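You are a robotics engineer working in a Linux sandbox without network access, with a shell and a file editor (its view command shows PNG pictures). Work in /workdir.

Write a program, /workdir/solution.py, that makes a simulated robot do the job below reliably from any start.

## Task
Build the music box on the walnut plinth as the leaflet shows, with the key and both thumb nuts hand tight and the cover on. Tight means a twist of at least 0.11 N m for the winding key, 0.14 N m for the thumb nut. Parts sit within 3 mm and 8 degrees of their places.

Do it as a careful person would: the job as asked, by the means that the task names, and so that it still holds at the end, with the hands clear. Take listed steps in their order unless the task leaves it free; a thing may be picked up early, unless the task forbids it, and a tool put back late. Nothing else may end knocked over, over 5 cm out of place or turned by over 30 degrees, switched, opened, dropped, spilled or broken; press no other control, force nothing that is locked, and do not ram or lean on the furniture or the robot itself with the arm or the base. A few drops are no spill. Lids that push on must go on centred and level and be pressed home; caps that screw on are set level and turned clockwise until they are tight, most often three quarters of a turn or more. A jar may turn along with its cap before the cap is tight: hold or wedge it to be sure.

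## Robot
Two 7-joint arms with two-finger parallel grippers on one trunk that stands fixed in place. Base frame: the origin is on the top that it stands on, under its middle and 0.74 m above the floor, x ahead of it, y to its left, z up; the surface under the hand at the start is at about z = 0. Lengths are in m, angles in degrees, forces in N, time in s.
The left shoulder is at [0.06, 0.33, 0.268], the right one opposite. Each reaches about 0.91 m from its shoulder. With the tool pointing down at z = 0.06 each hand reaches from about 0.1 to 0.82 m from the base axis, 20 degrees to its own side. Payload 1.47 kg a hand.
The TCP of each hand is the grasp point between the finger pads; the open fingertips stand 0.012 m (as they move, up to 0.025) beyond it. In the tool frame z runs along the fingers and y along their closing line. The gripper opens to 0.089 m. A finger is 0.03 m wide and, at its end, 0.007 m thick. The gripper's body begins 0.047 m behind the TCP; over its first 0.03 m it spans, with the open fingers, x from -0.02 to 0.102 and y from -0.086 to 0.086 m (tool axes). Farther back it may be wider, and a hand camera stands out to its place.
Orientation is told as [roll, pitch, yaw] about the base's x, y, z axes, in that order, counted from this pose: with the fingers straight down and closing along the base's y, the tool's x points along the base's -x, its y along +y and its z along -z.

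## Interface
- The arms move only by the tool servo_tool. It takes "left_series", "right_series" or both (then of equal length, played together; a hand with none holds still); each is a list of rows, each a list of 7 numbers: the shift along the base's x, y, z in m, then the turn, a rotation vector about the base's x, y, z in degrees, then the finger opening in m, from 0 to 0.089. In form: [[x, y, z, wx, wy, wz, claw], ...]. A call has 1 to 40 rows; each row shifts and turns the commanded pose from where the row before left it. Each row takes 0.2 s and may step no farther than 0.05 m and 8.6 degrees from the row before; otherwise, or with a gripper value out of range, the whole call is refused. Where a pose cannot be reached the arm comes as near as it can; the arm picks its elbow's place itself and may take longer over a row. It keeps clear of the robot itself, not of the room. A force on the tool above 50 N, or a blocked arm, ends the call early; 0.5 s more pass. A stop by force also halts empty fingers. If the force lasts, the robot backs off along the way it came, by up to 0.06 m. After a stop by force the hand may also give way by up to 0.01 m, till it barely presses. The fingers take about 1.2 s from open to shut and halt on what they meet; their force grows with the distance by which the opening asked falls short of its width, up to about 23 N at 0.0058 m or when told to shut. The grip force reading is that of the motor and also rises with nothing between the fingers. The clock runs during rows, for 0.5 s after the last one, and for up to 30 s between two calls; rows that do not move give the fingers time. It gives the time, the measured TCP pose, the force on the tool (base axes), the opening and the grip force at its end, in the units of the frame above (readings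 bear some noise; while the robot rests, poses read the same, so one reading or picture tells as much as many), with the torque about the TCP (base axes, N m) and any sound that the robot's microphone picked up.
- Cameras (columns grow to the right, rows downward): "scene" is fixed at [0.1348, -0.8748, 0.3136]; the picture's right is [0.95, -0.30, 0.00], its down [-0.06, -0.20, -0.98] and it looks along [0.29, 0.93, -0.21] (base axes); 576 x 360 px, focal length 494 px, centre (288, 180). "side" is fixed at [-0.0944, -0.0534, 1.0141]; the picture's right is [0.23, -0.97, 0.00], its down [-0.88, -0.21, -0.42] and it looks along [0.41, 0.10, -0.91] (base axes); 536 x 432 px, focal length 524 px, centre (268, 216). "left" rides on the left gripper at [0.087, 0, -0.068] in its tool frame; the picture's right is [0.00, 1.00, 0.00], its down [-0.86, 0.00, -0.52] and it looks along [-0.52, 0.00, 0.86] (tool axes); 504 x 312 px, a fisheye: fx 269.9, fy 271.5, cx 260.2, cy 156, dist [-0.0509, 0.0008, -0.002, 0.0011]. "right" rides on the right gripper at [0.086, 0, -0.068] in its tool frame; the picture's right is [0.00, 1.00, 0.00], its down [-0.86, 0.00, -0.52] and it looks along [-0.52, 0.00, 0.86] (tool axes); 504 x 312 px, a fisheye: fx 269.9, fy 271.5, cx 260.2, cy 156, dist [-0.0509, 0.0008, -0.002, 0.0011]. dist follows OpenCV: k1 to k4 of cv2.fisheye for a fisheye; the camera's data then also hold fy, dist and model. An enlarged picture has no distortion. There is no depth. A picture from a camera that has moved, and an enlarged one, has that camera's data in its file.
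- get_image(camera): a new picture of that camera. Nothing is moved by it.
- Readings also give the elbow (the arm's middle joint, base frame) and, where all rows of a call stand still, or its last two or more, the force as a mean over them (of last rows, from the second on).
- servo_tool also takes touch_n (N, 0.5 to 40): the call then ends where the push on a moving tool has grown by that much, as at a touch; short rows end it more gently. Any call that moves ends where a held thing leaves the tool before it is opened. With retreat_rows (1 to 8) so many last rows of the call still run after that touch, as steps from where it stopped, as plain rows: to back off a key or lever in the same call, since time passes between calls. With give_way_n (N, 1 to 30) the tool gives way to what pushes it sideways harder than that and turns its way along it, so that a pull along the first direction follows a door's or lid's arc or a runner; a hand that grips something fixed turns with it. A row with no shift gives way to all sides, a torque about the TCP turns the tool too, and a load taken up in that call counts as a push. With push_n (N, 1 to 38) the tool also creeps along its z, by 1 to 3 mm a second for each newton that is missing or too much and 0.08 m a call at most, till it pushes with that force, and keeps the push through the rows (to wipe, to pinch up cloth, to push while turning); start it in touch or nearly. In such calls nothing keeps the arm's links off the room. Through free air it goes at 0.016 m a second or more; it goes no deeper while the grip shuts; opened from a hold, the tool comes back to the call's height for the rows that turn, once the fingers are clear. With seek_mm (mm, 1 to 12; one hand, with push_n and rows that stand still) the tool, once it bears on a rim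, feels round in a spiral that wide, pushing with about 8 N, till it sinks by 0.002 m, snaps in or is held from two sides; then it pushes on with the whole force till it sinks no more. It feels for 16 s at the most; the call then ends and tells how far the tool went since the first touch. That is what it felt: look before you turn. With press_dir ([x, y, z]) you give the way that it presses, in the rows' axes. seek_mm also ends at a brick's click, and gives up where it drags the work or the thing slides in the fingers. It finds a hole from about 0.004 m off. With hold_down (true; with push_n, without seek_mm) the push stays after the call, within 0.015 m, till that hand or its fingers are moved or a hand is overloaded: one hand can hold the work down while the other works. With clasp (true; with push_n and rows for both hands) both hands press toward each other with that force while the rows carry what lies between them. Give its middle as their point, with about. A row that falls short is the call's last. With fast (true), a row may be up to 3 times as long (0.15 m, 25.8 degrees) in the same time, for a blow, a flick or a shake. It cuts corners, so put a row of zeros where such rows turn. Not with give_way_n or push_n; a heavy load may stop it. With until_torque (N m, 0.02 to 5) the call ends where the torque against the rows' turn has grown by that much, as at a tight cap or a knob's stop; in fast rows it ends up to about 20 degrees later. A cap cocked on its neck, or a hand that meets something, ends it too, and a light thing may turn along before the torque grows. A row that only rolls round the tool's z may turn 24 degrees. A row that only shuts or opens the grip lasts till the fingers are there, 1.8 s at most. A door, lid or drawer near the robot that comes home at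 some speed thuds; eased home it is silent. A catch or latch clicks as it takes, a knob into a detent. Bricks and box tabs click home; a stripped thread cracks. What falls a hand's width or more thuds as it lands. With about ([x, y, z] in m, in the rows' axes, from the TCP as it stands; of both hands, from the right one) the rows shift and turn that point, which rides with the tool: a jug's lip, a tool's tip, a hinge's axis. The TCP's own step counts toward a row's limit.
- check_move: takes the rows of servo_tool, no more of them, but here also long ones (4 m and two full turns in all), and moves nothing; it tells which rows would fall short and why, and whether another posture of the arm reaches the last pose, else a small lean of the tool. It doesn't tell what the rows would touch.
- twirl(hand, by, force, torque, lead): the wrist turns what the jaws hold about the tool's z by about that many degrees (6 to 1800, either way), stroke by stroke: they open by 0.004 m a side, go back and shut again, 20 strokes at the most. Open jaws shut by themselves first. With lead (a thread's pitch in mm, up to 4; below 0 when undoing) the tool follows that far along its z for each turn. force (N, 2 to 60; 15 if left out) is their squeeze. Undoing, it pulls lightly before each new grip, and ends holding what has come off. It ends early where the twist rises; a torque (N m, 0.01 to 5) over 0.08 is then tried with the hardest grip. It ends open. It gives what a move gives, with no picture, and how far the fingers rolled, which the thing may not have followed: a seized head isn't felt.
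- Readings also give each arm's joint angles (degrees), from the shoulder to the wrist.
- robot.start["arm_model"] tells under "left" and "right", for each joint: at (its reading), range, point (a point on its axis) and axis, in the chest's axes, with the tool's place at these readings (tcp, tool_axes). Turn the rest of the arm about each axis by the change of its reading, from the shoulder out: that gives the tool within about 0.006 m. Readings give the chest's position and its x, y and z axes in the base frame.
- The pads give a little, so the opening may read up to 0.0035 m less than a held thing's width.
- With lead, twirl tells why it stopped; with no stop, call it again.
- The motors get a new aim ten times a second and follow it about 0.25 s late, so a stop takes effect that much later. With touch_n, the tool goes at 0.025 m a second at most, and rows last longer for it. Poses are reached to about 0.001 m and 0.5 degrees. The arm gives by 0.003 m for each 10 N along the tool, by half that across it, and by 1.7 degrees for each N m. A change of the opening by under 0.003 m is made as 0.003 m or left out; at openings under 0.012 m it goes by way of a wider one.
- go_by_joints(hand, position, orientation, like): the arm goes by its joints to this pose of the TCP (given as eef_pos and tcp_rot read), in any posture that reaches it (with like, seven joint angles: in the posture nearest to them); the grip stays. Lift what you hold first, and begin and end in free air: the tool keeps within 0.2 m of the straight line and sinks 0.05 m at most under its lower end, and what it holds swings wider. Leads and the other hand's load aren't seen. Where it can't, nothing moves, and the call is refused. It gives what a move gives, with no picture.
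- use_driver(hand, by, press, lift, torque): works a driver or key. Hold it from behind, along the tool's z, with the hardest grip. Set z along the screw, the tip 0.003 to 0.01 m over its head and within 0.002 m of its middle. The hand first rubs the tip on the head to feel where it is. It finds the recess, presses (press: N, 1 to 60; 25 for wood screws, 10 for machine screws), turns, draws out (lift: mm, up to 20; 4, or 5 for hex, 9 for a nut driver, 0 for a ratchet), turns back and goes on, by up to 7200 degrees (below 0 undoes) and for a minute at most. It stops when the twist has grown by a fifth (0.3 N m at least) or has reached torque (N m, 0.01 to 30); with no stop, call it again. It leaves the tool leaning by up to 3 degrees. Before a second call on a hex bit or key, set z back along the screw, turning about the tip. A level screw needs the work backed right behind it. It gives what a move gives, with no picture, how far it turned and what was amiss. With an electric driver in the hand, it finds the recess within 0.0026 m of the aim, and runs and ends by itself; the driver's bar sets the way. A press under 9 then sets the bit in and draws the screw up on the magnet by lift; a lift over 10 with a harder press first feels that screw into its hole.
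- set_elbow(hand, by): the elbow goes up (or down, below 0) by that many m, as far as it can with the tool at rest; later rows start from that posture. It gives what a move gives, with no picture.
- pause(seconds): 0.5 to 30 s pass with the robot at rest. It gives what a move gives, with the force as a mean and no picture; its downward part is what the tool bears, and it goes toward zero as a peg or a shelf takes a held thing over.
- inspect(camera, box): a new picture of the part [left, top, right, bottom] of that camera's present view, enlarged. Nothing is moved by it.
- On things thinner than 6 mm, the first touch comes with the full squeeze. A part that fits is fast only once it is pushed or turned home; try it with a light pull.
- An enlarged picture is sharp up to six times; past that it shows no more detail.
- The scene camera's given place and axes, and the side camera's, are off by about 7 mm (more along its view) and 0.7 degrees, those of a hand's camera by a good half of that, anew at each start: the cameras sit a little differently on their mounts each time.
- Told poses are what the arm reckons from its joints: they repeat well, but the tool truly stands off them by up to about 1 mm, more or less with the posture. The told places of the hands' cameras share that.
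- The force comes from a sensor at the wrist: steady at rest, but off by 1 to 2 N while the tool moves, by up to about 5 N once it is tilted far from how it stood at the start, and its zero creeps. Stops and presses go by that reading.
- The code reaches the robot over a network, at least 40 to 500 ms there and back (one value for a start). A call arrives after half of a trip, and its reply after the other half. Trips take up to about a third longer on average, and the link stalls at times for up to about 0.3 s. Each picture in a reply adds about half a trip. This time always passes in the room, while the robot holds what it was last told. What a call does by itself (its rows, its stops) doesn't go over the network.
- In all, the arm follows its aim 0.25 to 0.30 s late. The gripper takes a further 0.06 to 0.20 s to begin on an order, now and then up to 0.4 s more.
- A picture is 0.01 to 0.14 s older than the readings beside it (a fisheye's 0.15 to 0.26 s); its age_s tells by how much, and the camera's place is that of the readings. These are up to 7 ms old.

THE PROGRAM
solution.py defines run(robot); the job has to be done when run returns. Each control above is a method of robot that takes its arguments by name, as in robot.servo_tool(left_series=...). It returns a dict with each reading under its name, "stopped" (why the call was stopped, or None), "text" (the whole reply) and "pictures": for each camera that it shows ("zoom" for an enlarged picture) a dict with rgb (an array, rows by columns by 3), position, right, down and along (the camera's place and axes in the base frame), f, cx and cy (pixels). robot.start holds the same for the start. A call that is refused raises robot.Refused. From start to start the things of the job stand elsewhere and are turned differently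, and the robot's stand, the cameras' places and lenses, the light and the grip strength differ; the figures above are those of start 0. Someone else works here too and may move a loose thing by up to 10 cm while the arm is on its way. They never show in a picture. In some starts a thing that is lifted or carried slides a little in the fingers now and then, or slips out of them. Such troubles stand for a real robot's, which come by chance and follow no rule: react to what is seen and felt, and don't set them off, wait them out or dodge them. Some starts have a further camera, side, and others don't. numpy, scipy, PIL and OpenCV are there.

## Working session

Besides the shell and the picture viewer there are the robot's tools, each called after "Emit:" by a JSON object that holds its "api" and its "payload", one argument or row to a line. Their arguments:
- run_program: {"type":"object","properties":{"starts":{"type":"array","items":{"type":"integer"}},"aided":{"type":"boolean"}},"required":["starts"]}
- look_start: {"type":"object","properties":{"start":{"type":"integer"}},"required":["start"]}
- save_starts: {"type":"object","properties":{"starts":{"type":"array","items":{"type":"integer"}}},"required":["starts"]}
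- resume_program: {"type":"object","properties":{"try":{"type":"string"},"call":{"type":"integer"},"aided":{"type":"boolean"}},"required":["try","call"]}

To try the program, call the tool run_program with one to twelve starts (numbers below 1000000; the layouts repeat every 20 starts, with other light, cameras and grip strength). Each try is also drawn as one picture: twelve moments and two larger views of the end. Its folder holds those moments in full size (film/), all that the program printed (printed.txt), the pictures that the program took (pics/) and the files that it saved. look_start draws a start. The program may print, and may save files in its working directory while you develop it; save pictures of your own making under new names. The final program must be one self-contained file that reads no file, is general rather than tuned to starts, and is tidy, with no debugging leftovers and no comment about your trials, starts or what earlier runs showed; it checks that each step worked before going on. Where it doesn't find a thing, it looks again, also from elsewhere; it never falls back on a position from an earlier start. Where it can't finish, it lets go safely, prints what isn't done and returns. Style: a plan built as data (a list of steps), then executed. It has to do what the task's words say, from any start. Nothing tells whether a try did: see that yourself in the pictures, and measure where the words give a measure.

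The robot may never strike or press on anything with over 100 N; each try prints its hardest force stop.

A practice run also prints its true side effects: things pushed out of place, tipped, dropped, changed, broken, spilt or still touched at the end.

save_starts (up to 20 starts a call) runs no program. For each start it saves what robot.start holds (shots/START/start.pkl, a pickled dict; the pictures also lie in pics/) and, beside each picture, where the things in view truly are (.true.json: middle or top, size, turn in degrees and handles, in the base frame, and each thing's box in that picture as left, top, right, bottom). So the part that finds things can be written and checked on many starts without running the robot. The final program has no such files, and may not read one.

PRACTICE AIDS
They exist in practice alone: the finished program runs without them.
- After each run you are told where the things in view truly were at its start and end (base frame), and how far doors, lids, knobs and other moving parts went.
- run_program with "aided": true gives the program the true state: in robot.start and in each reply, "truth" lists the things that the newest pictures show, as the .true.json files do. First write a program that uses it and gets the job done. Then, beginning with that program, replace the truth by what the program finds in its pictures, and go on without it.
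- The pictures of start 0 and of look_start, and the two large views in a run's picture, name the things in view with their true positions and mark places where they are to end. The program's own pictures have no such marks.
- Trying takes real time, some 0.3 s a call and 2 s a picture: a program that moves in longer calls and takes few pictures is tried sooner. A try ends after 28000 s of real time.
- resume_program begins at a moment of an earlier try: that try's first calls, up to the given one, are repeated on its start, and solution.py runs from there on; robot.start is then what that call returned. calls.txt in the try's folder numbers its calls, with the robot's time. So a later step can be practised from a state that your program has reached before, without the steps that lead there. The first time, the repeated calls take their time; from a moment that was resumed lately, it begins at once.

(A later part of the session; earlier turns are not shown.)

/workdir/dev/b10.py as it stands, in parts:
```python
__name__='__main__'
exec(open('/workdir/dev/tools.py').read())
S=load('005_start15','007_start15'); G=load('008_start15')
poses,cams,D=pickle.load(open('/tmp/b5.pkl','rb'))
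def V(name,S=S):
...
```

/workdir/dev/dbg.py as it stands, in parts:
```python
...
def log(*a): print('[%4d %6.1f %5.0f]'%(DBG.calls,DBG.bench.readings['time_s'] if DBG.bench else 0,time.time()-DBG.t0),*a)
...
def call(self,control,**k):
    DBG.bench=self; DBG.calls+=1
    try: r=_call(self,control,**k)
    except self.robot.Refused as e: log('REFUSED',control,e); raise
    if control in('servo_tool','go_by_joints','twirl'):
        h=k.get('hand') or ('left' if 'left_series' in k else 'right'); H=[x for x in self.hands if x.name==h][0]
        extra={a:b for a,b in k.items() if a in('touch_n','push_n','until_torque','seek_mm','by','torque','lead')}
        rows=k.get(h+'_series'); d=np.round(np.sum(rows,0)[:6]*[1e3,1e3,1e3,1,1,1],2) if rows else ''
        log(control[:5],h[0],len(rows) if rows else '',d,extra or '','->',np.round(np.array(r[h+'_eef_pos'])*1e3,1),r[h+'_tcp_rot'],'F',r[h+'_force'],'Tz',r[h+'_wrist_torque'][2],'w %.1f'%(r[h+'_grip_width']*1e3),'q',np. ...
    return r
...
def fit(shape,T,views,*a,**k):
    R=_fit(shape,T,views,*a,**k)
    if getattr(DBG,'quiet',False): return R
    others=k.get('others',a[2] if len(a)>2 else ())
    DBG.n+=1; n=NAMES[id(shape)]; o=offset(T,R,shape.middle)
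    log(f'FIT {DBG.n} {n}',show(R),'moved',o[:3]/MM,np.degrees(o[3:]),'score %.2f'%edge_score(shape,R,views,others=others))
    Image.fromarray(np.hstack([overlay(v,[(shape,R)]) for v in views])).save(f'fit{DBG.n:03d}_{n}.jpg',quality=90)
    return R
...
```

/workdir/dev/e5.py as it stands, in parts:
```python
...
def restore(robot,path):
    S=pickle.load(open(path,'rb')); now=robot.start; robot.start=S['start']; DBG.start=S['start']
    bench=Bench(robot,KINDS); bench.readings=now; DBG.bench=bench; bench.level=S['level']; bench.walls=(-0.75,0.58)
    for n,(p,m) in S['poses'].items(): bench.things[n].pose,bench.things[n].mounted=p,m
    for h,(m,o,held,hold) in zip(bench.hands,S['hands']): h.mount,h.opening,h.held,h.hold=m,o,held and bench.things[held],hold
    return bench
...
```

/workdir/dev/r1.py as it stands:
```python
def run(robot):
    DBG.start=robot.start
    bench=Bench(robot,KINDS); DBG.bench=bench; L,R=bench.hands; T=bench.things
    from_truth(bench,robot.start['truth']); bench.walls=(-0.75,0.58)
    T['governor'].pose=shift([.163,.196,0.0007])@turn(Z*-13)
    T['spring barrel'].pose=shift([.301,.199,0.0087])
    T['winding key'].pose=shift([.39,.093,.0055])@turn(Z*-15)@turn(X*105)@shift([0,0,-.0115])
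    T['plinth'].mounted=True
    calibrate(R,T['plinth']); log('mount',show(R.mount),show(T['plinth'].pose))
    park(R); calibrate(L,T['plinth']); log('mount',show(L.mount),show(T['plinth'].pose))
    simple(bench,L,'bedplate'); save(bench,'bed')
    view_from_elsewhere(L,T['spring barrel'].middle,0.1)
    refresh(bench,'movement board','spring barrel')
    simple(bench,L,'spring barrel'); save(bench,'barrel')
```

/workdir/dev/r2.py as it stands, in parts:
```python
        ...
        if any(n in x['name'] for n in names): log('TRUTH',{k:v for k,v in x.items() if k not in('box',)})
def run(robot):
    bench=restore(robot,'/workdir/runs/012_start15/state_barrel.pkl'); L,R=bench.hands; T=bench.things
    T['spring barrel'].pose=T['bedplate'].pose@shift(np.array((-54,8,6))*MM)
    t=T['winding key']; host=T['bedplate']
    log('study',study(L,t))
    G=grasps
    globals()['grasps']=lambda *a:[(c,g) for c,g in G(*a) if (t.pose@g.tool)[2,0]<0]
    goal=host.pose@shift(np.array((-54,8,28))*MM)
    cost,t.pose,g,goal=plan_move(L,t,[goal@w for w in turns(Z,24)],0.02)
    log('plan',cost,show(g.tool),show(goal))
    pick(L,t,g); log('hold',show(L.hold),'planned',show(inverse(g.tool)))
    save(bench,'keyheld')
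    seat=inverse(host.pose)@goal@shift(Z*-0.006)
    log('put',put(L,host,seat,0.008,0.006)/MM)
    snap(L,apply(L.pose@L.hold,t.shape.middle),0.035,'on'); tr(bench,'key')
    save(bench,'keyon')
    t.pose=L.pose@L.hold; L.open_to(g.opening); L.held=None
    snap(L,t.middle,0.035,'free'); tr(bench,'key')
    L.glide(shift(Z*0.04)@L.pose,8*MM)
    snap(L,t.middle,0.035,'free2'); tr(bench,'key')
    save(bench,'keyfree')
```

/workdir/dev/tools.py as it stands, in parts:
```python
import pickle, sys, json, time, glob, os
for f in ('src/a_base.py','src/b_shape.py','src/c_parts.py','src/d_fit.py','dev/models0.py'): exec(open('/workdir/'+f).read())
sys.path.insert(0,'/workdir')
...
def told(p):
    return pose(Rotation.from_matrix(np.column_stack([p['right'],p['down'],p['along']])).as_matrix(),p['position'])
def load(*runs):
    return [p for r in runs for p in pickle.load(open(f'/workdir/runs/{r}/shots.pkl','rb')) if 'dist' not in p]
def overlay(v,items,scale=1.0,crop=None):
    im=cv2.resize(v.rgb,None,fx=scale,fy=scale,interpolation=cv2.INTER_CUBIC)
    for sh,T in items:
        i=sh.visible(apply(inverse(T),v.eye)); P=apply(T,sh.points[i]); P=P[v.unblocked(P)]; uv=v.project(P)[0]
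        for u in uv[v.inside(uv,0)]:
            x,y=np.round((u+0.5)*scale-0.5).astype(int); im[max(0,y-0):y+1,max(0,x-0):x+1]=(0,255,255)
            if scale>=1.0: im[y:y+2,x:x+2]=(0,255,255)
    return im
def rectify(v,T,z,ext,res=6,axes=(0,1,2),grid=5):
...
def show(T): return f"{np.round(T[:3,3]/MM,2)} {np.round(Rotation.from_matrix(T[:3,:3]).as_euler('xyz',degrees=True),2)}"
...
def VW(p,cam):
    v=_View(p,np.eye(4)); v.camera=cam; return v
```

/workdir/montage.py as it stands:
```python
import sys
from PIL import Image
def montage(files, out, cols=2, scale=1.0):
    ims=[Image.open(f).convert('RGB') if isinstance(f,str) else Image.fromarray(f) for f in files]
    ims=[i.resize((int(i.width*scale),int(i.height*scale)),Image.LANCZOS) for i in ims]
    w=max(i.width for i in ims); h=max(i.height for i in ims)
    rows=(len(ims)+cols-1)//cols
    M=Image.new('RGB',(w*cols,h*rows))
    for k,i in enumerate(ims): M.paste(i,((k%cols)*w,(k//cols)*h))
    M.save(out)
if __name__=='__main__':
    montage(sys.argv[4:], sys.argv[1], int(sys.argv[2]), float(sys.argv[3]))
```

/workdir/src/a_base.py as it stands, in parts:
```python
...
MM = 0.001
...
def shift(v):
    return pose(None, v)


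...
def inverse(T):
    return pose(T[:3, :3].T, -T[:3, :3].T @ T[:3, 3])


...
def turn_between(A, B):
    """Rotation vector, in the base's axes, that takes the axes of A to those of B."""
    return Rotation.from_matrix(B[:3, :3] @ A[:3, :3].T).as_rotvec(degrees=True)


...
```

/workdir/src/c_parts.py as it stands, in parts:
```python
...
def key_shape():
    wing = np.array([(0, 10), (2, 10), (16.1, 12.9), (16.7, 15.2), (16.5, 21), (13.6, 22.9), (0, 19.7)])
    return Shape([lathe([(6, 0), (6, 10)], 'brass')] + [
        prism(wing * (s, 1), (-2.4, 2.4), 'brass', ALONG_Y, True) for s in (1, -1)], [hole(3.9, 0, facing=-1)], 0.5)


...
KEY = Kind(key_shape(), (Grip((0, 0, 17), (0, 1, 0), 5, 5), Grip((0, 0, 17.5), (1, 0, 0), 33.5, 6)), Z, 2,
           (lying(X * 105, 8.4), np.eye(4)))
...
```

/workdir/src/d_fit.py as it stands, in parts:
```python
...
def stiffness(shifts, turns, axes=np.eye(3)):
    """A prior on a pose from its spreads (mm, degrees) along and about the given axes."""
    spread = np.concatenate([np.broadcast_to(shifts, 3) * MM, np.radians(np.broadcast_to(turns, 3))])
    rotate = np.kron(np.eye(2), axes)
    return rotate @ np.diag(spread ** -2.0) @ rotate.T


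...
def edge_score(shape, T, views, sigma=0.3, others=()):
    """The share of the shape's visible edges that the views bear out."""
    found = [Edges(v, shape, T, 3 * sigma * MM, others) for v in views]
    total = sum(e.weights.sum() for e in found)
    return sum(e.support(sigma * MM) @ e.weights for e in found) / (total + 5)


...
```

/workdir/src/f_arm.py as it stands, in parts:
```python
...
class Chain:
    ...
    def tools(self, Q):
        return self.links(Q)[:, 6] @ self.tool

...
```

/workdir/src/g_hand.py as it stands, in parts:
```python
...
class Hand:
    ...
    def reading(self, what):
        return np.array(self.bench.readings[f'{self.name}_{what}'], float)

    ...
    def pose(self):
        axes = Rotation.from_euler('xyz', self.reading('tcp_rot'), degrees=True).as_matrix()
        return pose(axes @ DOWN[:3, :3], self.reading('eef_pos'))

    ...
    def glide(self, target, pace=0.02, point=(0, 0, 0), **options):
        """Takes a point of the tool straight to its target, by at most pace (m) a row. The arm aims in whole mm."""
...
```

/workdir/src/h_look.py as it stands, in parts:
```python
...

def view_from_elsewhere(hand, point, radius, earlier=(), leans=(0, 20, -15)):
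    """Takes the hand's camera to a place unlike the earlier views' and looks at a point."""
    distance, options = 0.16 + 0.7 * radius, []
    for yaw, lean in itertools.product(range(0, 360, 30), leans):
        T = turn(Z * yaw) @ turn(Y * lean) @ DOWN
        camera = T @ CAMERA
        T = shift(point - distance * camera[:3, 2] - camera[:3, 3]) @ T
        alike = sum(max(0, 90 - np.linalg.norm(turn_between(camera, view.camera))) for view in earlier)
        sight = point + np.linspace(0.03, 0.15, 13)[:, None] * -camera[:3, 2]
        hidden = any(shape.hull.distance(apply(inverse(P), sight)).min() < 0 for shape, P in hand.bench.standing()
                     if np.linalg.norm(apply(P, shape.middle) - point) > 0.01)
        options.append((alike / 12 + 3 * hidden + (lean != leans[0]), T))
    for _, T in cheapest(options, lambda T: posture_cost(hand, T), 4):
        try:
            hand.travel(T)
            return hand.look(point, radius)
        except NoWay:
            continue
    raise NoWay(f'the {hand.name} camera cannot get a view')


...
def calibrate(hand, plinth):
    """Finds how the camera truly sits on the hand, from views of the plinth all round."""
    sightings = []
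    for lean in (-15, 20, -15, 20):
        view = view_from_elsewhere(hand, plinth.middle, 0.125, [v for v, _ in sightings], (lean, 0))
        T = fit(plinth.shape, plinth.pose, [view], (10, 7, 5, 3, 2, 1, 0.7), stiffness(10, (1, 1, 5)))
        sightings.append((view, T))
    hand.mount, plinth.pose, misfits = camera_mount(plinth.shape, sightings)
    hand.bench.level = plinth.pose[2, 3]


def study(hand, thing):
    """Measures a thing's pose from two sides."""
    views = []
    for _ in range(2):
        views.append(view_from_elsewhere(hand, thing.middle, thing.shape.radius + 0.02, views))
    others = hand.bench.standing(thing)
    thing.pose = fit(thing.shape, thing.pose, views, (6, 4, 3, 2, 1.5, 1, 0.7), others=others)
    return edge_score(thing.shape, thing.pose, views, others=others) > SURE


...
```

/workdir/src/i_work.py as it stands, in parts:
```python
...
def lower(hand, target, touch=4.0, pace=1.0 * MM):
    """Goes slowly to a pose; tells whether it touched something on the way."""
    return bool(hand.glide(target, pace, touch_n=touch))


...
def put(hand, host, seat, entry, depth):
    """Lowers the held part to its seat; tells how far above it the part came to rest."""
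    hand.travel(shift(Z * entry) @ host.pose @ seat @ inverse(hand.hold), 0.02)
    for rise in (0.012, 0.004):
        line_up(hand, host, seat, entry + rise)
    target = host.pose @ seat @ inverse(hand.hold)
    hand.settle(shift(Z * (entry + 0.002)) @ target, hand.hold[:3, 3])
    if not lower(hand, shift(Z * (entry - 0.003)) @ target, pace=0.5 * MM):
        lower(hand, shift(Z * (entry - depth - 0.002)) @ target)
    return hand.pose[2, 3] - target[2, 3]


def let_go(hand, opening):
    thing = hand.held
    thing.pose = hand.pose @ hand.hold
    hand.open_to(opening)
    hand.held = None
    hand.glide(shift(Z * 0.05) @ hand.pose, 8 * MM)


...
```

View /tmp/m.png

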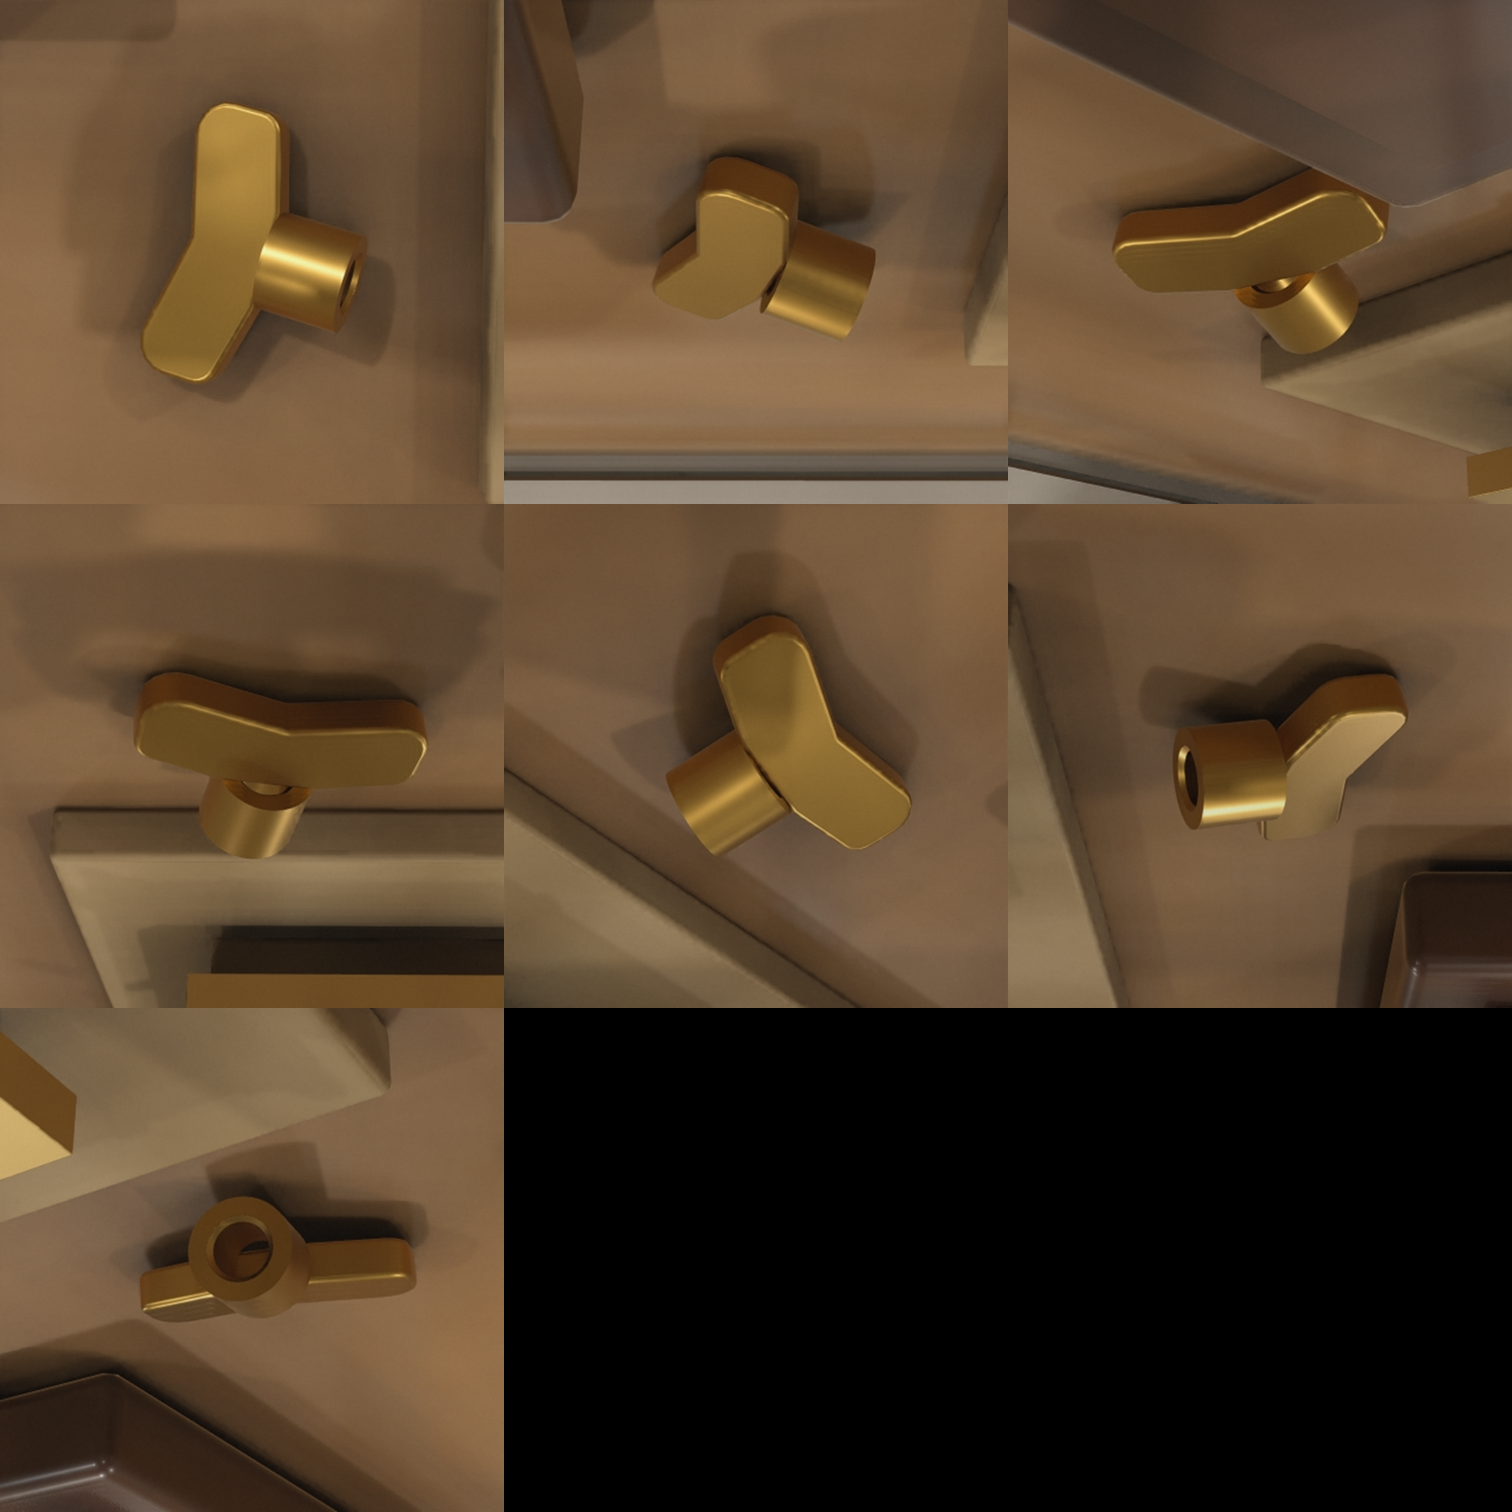

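```bash
cd /workdir && cat > /tmp/k.py <<'EOF'
exec(open('/workdir/dev/tools.py').read())
S=load('005_start15','007_start15')
poses,cams,D=pickle.load(open('/tmp/b5.pkl','rb'))
K=[p for p in S if p['name'].startswith('key')]
vs=[VW(p,told(p)@cams[p['hand']]) for p in K]
T=fit(KEY.shape,poses['key',0],vs,(1.5,1,.7)); print(show(T),show(poses['key',0]))
ims=[rectify(vs[0],T,-2.4 if T[2,1]<0 else 2.4,(-20,20,-4,28),12,(0,2,1)),rectify(vs[4],T,-2.4 if T[2,1]<0 else 2.4,(-20,20,-4,28),12,(0,2,1))]
for v in vs:
    T1=fit(KEY.shape,T,[v],(1.5,1,.7),stiffness(1,5)); print(show(inverse(T)@T1),edge_score(KEY.shape,T,[v]))
    ims.append(overlay(v,[(KEY.shape,T)],1.5)[130:634,130:634])
montage(ims,'/tmp/m.png',3,1.0)
EOF
python3 /tmp/k.py
```

```text
[392.71 103.16   9.25] [105.    -0.18 -14.78] [392.72 103.11   9.35] [105.26  -0.13 -14.95]
[ 0.14 -0.01  0.09] [ 0.79 -0.54  0.37] 0.6638927113034656
[0.18 0.16 0.1 ] [-0.2  -0.17 -0.26] 0.6108864864641594
[ 0.02  0.24 -0.31] [ 0.91 -0.2   0.05] 0.6063545234653909
[-0.09  0.24 -0.07] [ 1.64  0.35 -0.7 ] 0.6996115936157525
[ 0.07  0.01 -0.01] [ 0.36  0.06 -0.59] 0.700576536172172
[0.18 0.01 0.26] [ 0.44 -0.31  0.25] 0.5941970265107952
[-0.17  0.01 -0.3 ] [ 0.34 -0.35 -0.1 ] 0.6552661982527916
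```

View /tmp/m.png

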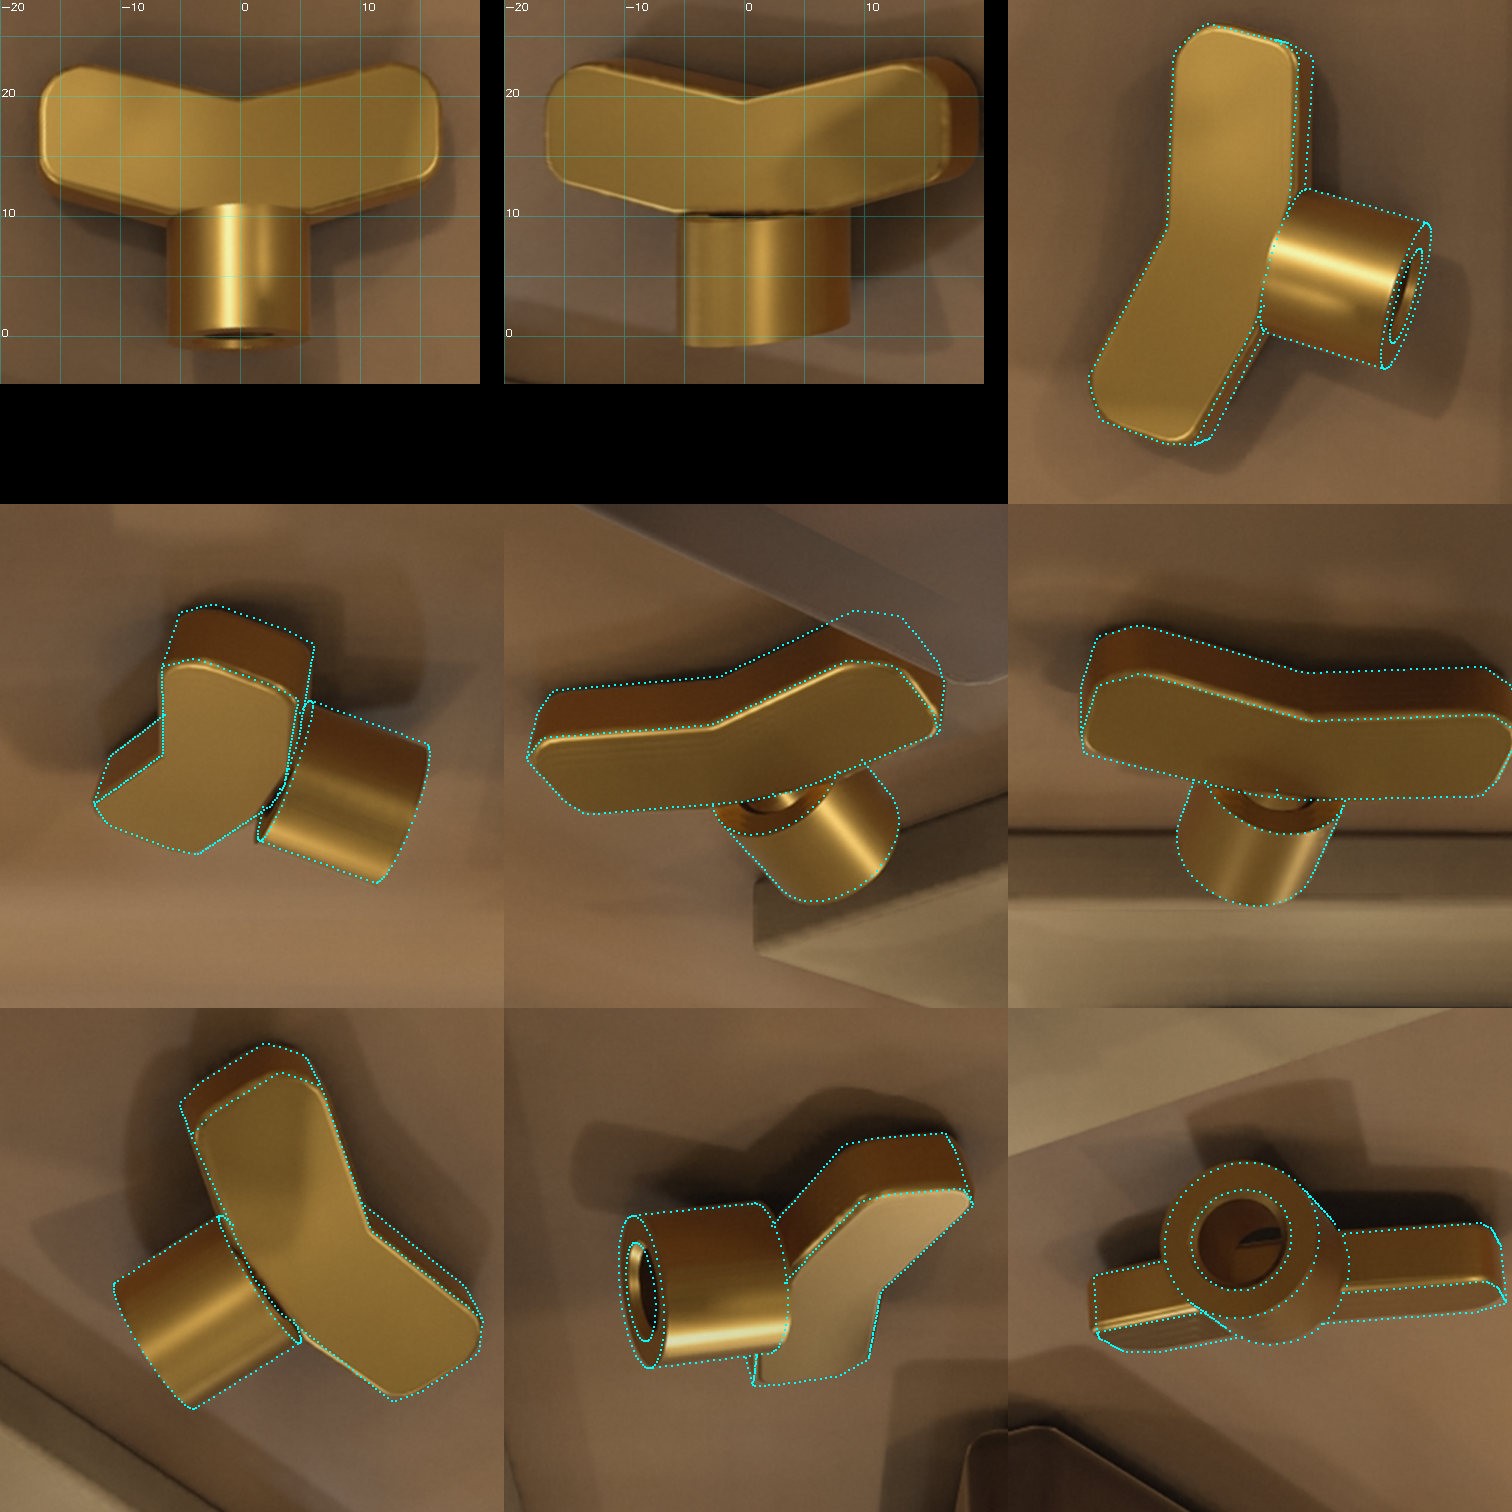

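```bash
cd /workdir && python3 - <<'EOF'
s=open('src/c_parts.py').read()
s=s.replace("[(0, 10), (2, 10), (16.1, 12.9), (16.7, 15.2), (16.5, 21), (13.6, 22.9), (0, 19.7)]","[(0, 10.05), (5.3, 10.05), (15, 12.7), (16.6, 14.6), (16.6, 19.6), (15.6, 21.7), (13.2, 22.7), (0, 19.6)]")
open('src/c_parts.py','w').write(s)
s=open('src/h_look.py').read()
s=s.replace('''def view_from_elsewhere(hand, point, radius, earlier=(), leans=(0, 20, -15)):''','''def view_from_elsewhere(hand, point, radius, earlier=(), leans=(0, 20, -15), distance=None):''')
s=s.replace("distance, options = 0.16 + 0.7 * radius, []","distance, options = distance or 0.16 + 0.7 * radius, []")
s=s.replace("max(0, 90 - np.linalg.norm(turn_between(camera, view.camera))) for view in earlier)","max(0, 120 - np.linalg.norm(turn_between(camera, view.camera))) for view in earlier)")
s=s.replace("options.append((alike / 12 + 3","options.append((alike / 20 + 3")
a=s.index("    sightings = []\n    for lean"); b=s.index("def study")
s=s[:a]+'''    sightings = []
    for distance, lean in ((0.27, -15), (0.27, 20), (0.27, 0), (0.155, 0), (0.155, 10), (0.155, -10)):
        earlier = [view for view, _ in sightings[len(sightings) // 3 * 3:]]
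        view = view_from_elsewhere(hand, plinth.middle, 0.12, earlier, (lean, 0), distance)
        T = fit(plinth.shape, plinth.pose, [view], (10, 7, 5, 3, 2, 1, 0.7), stiffness(10, (1, 1, 5)))
        sightings.append((view, T))
        if len(sightings) >= 3:
            hand.mount, plinth.pose, misfits = camera_mount(plinth.shape, sightings)
    hand.bench.level = plinth.pose[2, 3]


'''+s[b:]
open('src/h_look.py','w').write(s)
s=open('src/i_work.py').read()
a=s.index("    if not lower(hand, shift(Z * (entry - 0.003))"); b=s.index("def let_go")
s=s[:a]+'''    if not lower(hand, shift(Z * (entry - 0.003)) @ target, pace=0.5 * MM):
        for touch in (4, 6, 9):
            force = hand.reading('force') * (1, 1, 0)
            aside = np.round(force / max(1.0, np.abs(force).max())) * MM
            drop = target[2, 3] + entry - depth - 0.002 - hand.pose[2, 3]
            if drop < -0.003:
                hand.glide(shift(aside) @ hand.pose)
                lower(hand, shift(Z * drop) @ hand.pose, touch)
    return hand.pose[2, 3] - target[2, 3]


'''+s[b:]
open('src/i_work.py','w').write(s)
s=open('dev/dbg.py').read()
s+='''
_cm=camera_mount
def camera_mount(*a):
    r=_cm(*a); log('MOUNT',show(r[0]),show(r[1]),r[2]); return r
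'''
s=s.replace("r['stopped'] or '',*[l for l","(r['stopped'] or '')[:70],*[l for l").replace('"left joints",','"stopped","left joints",')
open('dev/dbg.py','w').write(s)
s=open('dev/r2.py').read()
a=s.index('def run'); open('dev/e5.py','a').write(s[:a])
s=s[a:].replace('def run(robot):','def keytest(bench):').replace("bench=restore(robot,'/workdir/runs/012_start15/state_barrel.pkl'); ","").replace("    T['spring barrel'].pose=T['bedplate'].pose@shift(np.array((-54,8,6))*MM)\n","")
open('dev/r2.py','w').write(s)
open('dev/r1.py','a').write("    keytest(bench)\n")
EOF
./build.sh dev/dbg.py dev/e5.py dev/r2.py dev/r1.py
```

```text
(no output)
```

Emit:
{"api": "run_program", "payload": {
  "starts": [15],
  "aided": true
}}

```text
start 15: the program crashed; ended at 162 s after 94 calls; force stops 0; side effects: none; picture: runs/014_start15/film.png
truly, at the start (base frame, m): walnut plinth middle [0.3, -0.02, 0.03], turned -90.0 degrees; bedplate middle [0.373, 0.22, 0.032], turned -90.0 degrees; spring barrel middle [0.301, 0.199, 0.016], turned -13.0 degrees; pinned cylinder middle [0.322, -0.24, 0.024], turned -87.0 degrees; fan governor middle [0.163, 0.196, 0.017], turned -13.0 degrees; steel comb middle [0.329, -0.343, 0.021], turned -87.0 degrees; clear cover middle [0.409, -0.28, 0.047], turned -87.0 degrees; winding key middle [0.39, 0.093, 0.005], turned -15.0 degrees; thumb nut middle [0.353, -0.147, 0.009], turned 67.0 degrees; thumb nut middle [0.264, -0.329, 0.017], turned -87.0 degrees; movement board middle [0.325, 0.22, 0.009], turned -90.0 degrees; music box leaflet middle [0.59, 0.0, 0.133], turned -88.0 degrees; cover board middle [0.347, -0.284, 0.016], turned -87.0 degrees; pen pot middle [0.65, 0.48, 0.049], turned -70.0 degrees
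truly, at the end (base frame, m): walnut plinth middle [0.3, -0.02, 0.03], turned -90.0 degrees; bedplate middle [0.3, -0.02, 0.039], turned -90.0 degrees; spring barrel middle [0.269, 0.261, 0.016], turned -11.0 degrees; pinned cylinder middle [0.322, -0.24, 0.024], turned -87.0 degrees; fan governor middle [0.163, 0.196, 0.017], turned -13.0 degrees; steel comb middle [0.329, -0.343, 0.021], turned -87.0 degrees; clear cover middle [0.409, -0.28, 0.047], turned -87.0 degrees; winding key middle [0.39, 0.093, 0.005], turned -15.0 degrees; thumb nut middle [0.353, -0.147, 0.009], turned 67.0 degrees; thumb nut middle [0.264, -0.329, 0.017], turned -87.0 degrees; movement board middle [0.325, 0.22, 0.009], turned -90.0 degrees; cover board middle [0.347, -0.284, 0.016], turned -87.0 degrees; music box leaflet middle [0.59, 0.0, 0.133], turned -88.0 degrees; pen pot middle [0.65, 0.48, 0.049], turned -70.0 degrees
 [ 55  11   1 138  -1  31 147] room 104 
[  77  134.0   114] servo l 8 [ 0.  0. 50.  0.  0.  0.]  -> [300.3 -21.6  95.6] [0.4, -0.1, -90.1] F [0.2, 0.0, -0.2] Tz 0.0 w 67.5 q [ 54   4   2 137  -1  39 146] room 153 
[  79  135.3   115] FIT 21 bedplate [300.08 -19.54  24.28] [  0.23   0.01 -90.12] moved [0.38 0.06 0.36] [ 0.01  0.31 -0.03] score 0.67
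[  79  135.3   115] rel [-0.36  0.09 23.82] [ 0.35  0.01 -0.02]
[  79  135.3   115] SAVED bed
[  80  138.4   117] go_by l    -> [300.8 231.8 145.4] [0.2, 0.1, -90.0] F [0.1, -0.1, 0.2] Tz 0.0 w 67.5 q [ 21 -38   1 164   1  54 112] room 77 
[  83  142.5   120] go_by l    -> [301.1 209.8 109.1] [0.1, 0.2, -90.1] F [0.1, -0.1, 0.1] Tz 0.0 w 67.5 q [ 26 -30   1 166   0  44 116] room 85 
[  86  148.2   124] go_by l    -> [310.1 193.4 109. ] [-0.1, 0.0, 150.1] F [0.2, -0.2, 0.3] Tz 0.0 w 67.5 q [ 28 -26   0 163   0  43  -1] room 91 
[  88  149.5   126] FIT 22 barrel [300.9  198.96   8.03] [ -0.2    0.26 -15.38] moved [-0.06 -0.02 -0.67] [-0.13  0.3  -2.37] score 0.65
[  88  149.5   126] study True
[  88  149.5   129] plan 0.4397030139872659 [ 0.   0.  28.6] [180.   0. 180.] [308.17  34.44  30.33] [-0.23 -0.01 89.88]
[  89  154.6   131] servo l 1 [0. 0. 0. 0. 0. 0.]  -> [310.1 193.5 108.8] [-0.1, 0.0, 150.2] F [0.0, -0.2, 0.2] Tz 0.0 w 42.8 q [ 28 -26   0 163   0  43  -1] room 91 
[  90  158.1   133] go_by l    -> [301.3 198.7  76.5] [0.1, 0.1, 29.8] F [0.1, 0.0, 0.3] Tz 0.0 w 42.8 q [  29  -22    0  167    0   35 -122] room 100 
[  91  159.8   134] servo l 4 [  0.   0. -15.   0.   0.   0.] {'touch_n': 6} -> [301.1 198.9  61.5] [0.1, 0.1, 29.8] F [0.4, -0.1, 0.2] Tz 0.01 w 42.8 q [  29  -19   -1  168    0   31 -122] room 102 
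[  93  161.2   136] FIT 23 barrel [300.95 198.99   8.05] [ 0.04  0.34 29.63] moved [0.05 0.03 0.01] [-0.01  0.01  0.  ] score 0.01
Traceback (most recent call last):
  File "solution.py", line 1215, in run
    simple(bench,L,'spring barrel'); save(bench,'barrel')
    ~~~~~~^^^^^^^^^^^^^^^^^^^^^^^^^
  File "solution.py", line 1172, in simple
    pick(H,t,g); log('hold',show(H.hold),'planned',show(inverse(g.tool)))
    ~~~~^^^^^^^
  File "solution.py", line 1036, in pick
    raise Trouble(f'the {thing.name} is not where it was')
<run_path>.Trouble: the spring barrel is not where it was
```

```bash
cd /workdir/runs/014_start15 && cut -c1-190 printed.txt | grep -E "FIT|MOUNT|hold|put|touch_n': [469]" | head -70
```

```text
[   3    3.4     3] FIT 1 plinth [296.94 -20.95   8.13] [  0.14   0.12 -90.23] moved [-3.14 -1.02  7.43] [ 0.12 -0.14 -0.23] score 0.73
[   6    8.3     7] FIT 2 plinth [300.19 -21.31   8.19] [ -0.01  -0.04 -90.2 ] moved [ 0.2  -1.29  7.49] [-0.04  0.01 -0.2 ] score 0.70
[   9   14.2    11] FIT 3 plinth [300.96 -20.47   7.92] [  0.07  -0.11 -90.19] moved [ 0.92 -0.42  7.22] [-0.11 -0.07 -0.19] score 0.63
[   9   14.2    11] MOUNT [-0.64 -2.59  7.31] [ 0.09  0.09 -0.29] [300.07 -19.65   0.39] [  0.1   -0.01 -89.91] [1.97 0.68 1.73]
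[  12   18.4    15] FIT 4 plinth [299.44 -19.7    0.46] [  0.54  -0.15 -89.59] moved [-0.86  0.03  0.06] [-0.14 -0.44  0.32] score 0.58
[  12   18.4    15] MOUNT [-1.46 -3.29  7.23] [-0.04  0.25 -0.49] [300.02 -19.65   0.4 ] [  0.16   0.01 -89.6 ] [2.38 1.05 2.1  3.11]
[  15   24.5    20] FIT 5 plinth [299.41 -19.36   0.61] [ -0.01   0.1  -89.68] moved [-0.52  0.24  0.21] [ 0.09  0.17 -0.08] score 0.57
[  15   24.5    20] MOUNT [-0.87 -2.97  6.93] [-0.03  0.13 -0.3 ] [299.87 -19.69   0.82] [  0.13   0.03 -89.83] [2.24 1.46 2.53 3.5  1.99]
[  18   29.7    24] FIT 6 plinth [298.72 -19.48   1.01] [  0.06  -0.18 -90.03] moved [-1.11  0.33  0.2 ] [-0.21  0.07 -0.2 ] score 0.64
[  18   29.7    24] MOUNT [-1.41 -2.99  7.64] [ 0.03  0.24 -0.36] [299.74 -19.58   0.11] [  0.12   0.   -89.77] [3.1  1.82 2.96 3.64 2.09 3.37]
[  22   41.1    31] FIT 7 plinth [300.74 -17.19   3.09] [  0.48   0.35 -89.88] moved [0.8  2.2  2.97] [ 0.35 -0.36 -0.12] score 0.69
[  25   46.1    35] FIT 8 plinth [297.06 -19.49   2.62] [ -0.51  -0.06 -90.17] moved [-2.33  0.12  2.5 ] [-0.06  0.63 -0.4 ] score 0.62
[  28   52.0    39] FIT 9 plinth [301.74 -22.5    2.22] [  0.31  -0.31 -90.04] moved [ 1.89 -2.76  2.11] [-0.31 -0.2  -0.27] score 0.62
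[  28   52.0    39] MOUNT [-0.69 -0.39  1.76] [ 0.09 -0.43 -0.08] [300.12 -20.06   0.66] [  0.13   0.01 -90.18] [2.49 1.09 2.03]
[  31   56.0    43] FIT 10 plinth [300.07 -20.36   0.78] [  0.59   0.07 -90.18] moved [-0.31 -0.33  0.12] [ 0.06 -0.47 -0.  ] score 0.52
[  31   56.0    43] MOUNT [-0.86 -0.98  1.86] [-0.01 -0.4  -0.17] [300.12 -20.1    0.52] [  0.18  -0.01 -90.08] [2.61 0.96 2.01 1.79]
[  34   62.0    47] FIT 11 plinth [300.28 -20.18   1.01] [  0.13  -0.01 -90.05] moved [ 0.19 -0.09  0.48] [0.01 0.04 0.03] score 0.56
[  34   62.0    47] MOUNT [-0.63 -1.13  2.1 ] [-0.02 -0.44 -0.11] [300.15 -20.15   0.42] [  0.18   0.01 -90.14] [2.29 1.06 2.33 2.09 1.61]
[  37   67.3    51] FIT 12 plinth [299.85 -20.16   0.1 ] [  0.44   0.03 -90.04] moved [-0.45 -0.02 -0.32] [ 0.01 -0.26  0.11] score 0.53
[  37   67.3    51] MOUNT [-0.4  -0.89  2.28] [ 0.05 -0.49 -0.13] [300.09 -20.17   0.19] [  0.19   0.02 -90.12] [2.31 0.93 2.57 2.22 1.87 1.82]
[  43   77.4    58] FIT 13 bedplate [373.28 220.03  16.84] [  0.14   0.09 -90.14] moved [ 0.25  0.01 -0.86] [ 0.09 -0.14 -0.14] score 0.65
[  46   84.7    63] servo l 4 [  0.   0. -14.   0.   0.   0.] {'touch_n': 6} -> [373.3 218.1  64.8] [0.2, 0.3, -90.0] F [0.4, 0.3, -0.2] Tz 0.0 w 68.0 q [ 19  -8   1 157   0  31 110] room 13
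[  48   86.1    65] FIT 14 bedplate [372.65 219.54  17.07] [ -0.04  -0.42 -90.13] moved [-0.58 -0.36  0.23] [-0.52  0.18  0.  ] score 0.61
[  49   88.8    66] servo l 6 [ -1.     0.   -22.    -0.72   0.24  -0.13] {'touch_n': 6} -> [372.2 218.4  42.6] [0.0, -0.6, -90.0] F [0.3, -0.1, 0.2] Tz 0.0 w 68.0 q [ 19  -3   1 158   2  26
[  51   90.1    67] FIT 15 bedplate [372.6  219.74  16.97] [  0.11  -0.14 -90.11] moved [-0.1   0.12 -0.1 ] [ 0.29 -0.15  0.02] score 0.53
[  54   95.0    70] servo l 6 [ 0. -1. -4.  0.  0.  0.] {'touch_n': 4.0} -> [372.4 217.1  38.5] [0.1, -0.2, -90.5] F [0.1, 0.3, 0.3] Tz 0.0 w 68.0 q [ 19  -2   1 157   0  25 109] room 110 
[  60  102.9    79] FIT 16 bedplate [371.55 219.42  37.44] [ -0.22  -0.23 -90.55] moved [-0.86  0.11 -0.02] [-0.09  0.33 -0.44] score 0.54
[  60  102.9    79] hold [ 1.89 -0.51 21.55] [ 179.68    0.03 -179.95] planned [ 2.   0.  22.1] [180.   0. 180.]
[  63  108.3    84] servo l 3 [ 0.  1. -7.  0.  0.  0.] {'touch_n': 6} -> [300.  -21.   94.5] [0.5, 0.0, -90.1] F [0.2, 0.0, -3.7] Tz 0.0 w 58.0 q [ 55   4   1 137  -1  39 146] room 152 
[  67  111.5    89] FIT 17 bedplate [299.76 -19.03  72.96] [  0.59  -0.09 -90.07] moved [-0.04  0.2  -0.19] [ 0.04 -0.42  0.08] score 0.56
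[  67  111.5    89] FIT 18 plinth [299.69 -19.76   0.14] [  0.18   0.   -90.05] moved [-0.4   0.42 -0.05] [-0.01  0.    0.07] score 0.70
[  68  113.9    91] servo l 4 [ 0. -1. -9.  0.  0.  0.] {'touch_n': 6} -> [300.2 -21.8  85.9] [0.5, -0.1, -90.1] F [0.3, 0.1, -3.8] Tz 0.0 w 58.0 q [ 55   5   1 137  -1  37 146] room 144 
[  72  117.1    95] FIT 19 bedplate [300.02 -19.95  64.12] [  0.64  -0.1  -90.09] moved [ 0.15 -0.11 -0.04] [-0.01 -0.04 -0.02] score 0.56
[  72  117.1    95] FIT 20 plinth [299.76 -19.97   0.1 ] [  0.18  -0.01 -90.07] moved [ 0.08 -0.2  -0.04] [-0.01  0.   -0.02] score 0.69
[  74  121.9   100] servo l 11 [ 0.  0. -5.  0.  0.  0.] {'touch_n': 4.0} -> [300.4 -21.6  78.7] [0.5, -0.1, -90.1] F [0.0, -0.2, -3.5] Tz 0.01 w 58.0 q [ 55   6   1 138  -1  36 146] room 13
[  75  130.2   111] servo l 36 [  0.   0. -35.   0.   0.   0.] {'touch_n': 4} -> [299.9 -21.6  45.7] [0.4, 0.0, -90.1] F [0.0, -0.6, -2.3] Tz 0.0 w 58.0 q [ 55  11   1 138  -1  31 147] room 
[  75  130.2   111] put -0.17553444493218634
[  79  135.3   115] FIT 21 bedplate [300.08 -19.54  24.28] [  0.23   0.01 -90.12] moved [0.38 0.06 0.36] [ 0.01  0.31 -0.03] score 0.67
[  88  149.5   126] FIT 22 barrel [300.9  198.96   8.03] [ -0.2    0.26 -15.38] moved [-0.06 -0.02 -0.67] [-0.13  0.3  -2.37] score 0.65
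[  91  159.8   134] servo l 4 [  0.   0. -15.   0.   0.   0.] {'touch_n': 6} -> [301.1 198.9  61.5] [0.1, 0.1, 29.8] F [0.4, -0.1, 0.2] Tz 0.01 w 42.8 q [  29  -19   -1  168    0   31 -122] 
[  93  161.2   136] FIT 23 barrel [300.95 198.99   8.05] [ 0.04  0.34 29.63] moved [0.05 0.03 0.01] [-0.01  0.01  0.  ] score 0.01
    pick(H,t,g); log('hold',show(H.hold),'planned',show(inverse(g.tool)))
```

```bash
cd /workdir && python3 montage.py /tmp/m.png 4 0.75 $(for s in 0 1 2 3 4 5 6 7 8 9 10 11; do echo shots/$s/pics/*_left.png; done) ; python3 montage.py /tmp/m2.png 4 0.75 $(for s in 0 1 2 3 4 5 6 7 8 9 10 11; do echo shots/$s/pics/*_right.png; done); ls shots/0/pics
```

```text
000_left.json
000_left.png
000_left.true.json
000_right.json
000_right.png
000_right.true.json
000_scene.json
000_scene.png
000_scene.true.json
000_side.json
000_side.png
000_side.true.json
```

View /tmp/m.png

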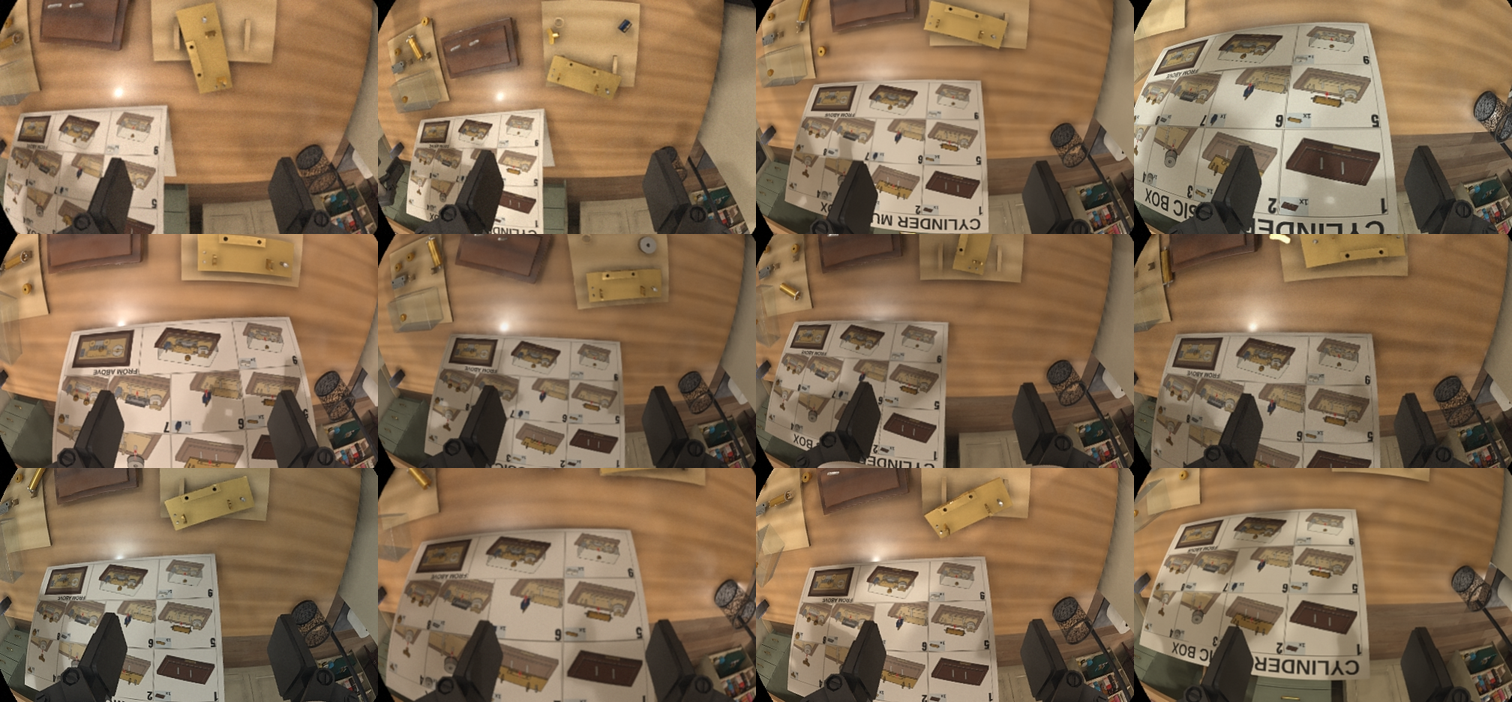

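```bash
cd /workdir/runs/014_start15 && python3 ../../montage.py /tmp/m.png 2 1.6 fit004_plinth.jpg fit010_plinth.jpg fit011_plinth.jpg fit007_plinth.jpg; ls pics | head -8; cat pics/$(ls pics | grep zoom.json | head -1)
```

```text
000_left.json
000_left.png
000_right.json
000_right.png
000_scene.json
000_scene.png
000_side.json
000_side.png
{"position": [0.1313, -0.1166, 0.2201], "right": [-0.4961, 0.8682, -0.001], "down": [0.601, 0.3443, 0.7212], "along": [0.6266, 0.3572, -0.6927], "f": 476.8, "cx": 250.4, "cy": 252.3, "age_s": 0.214}
```

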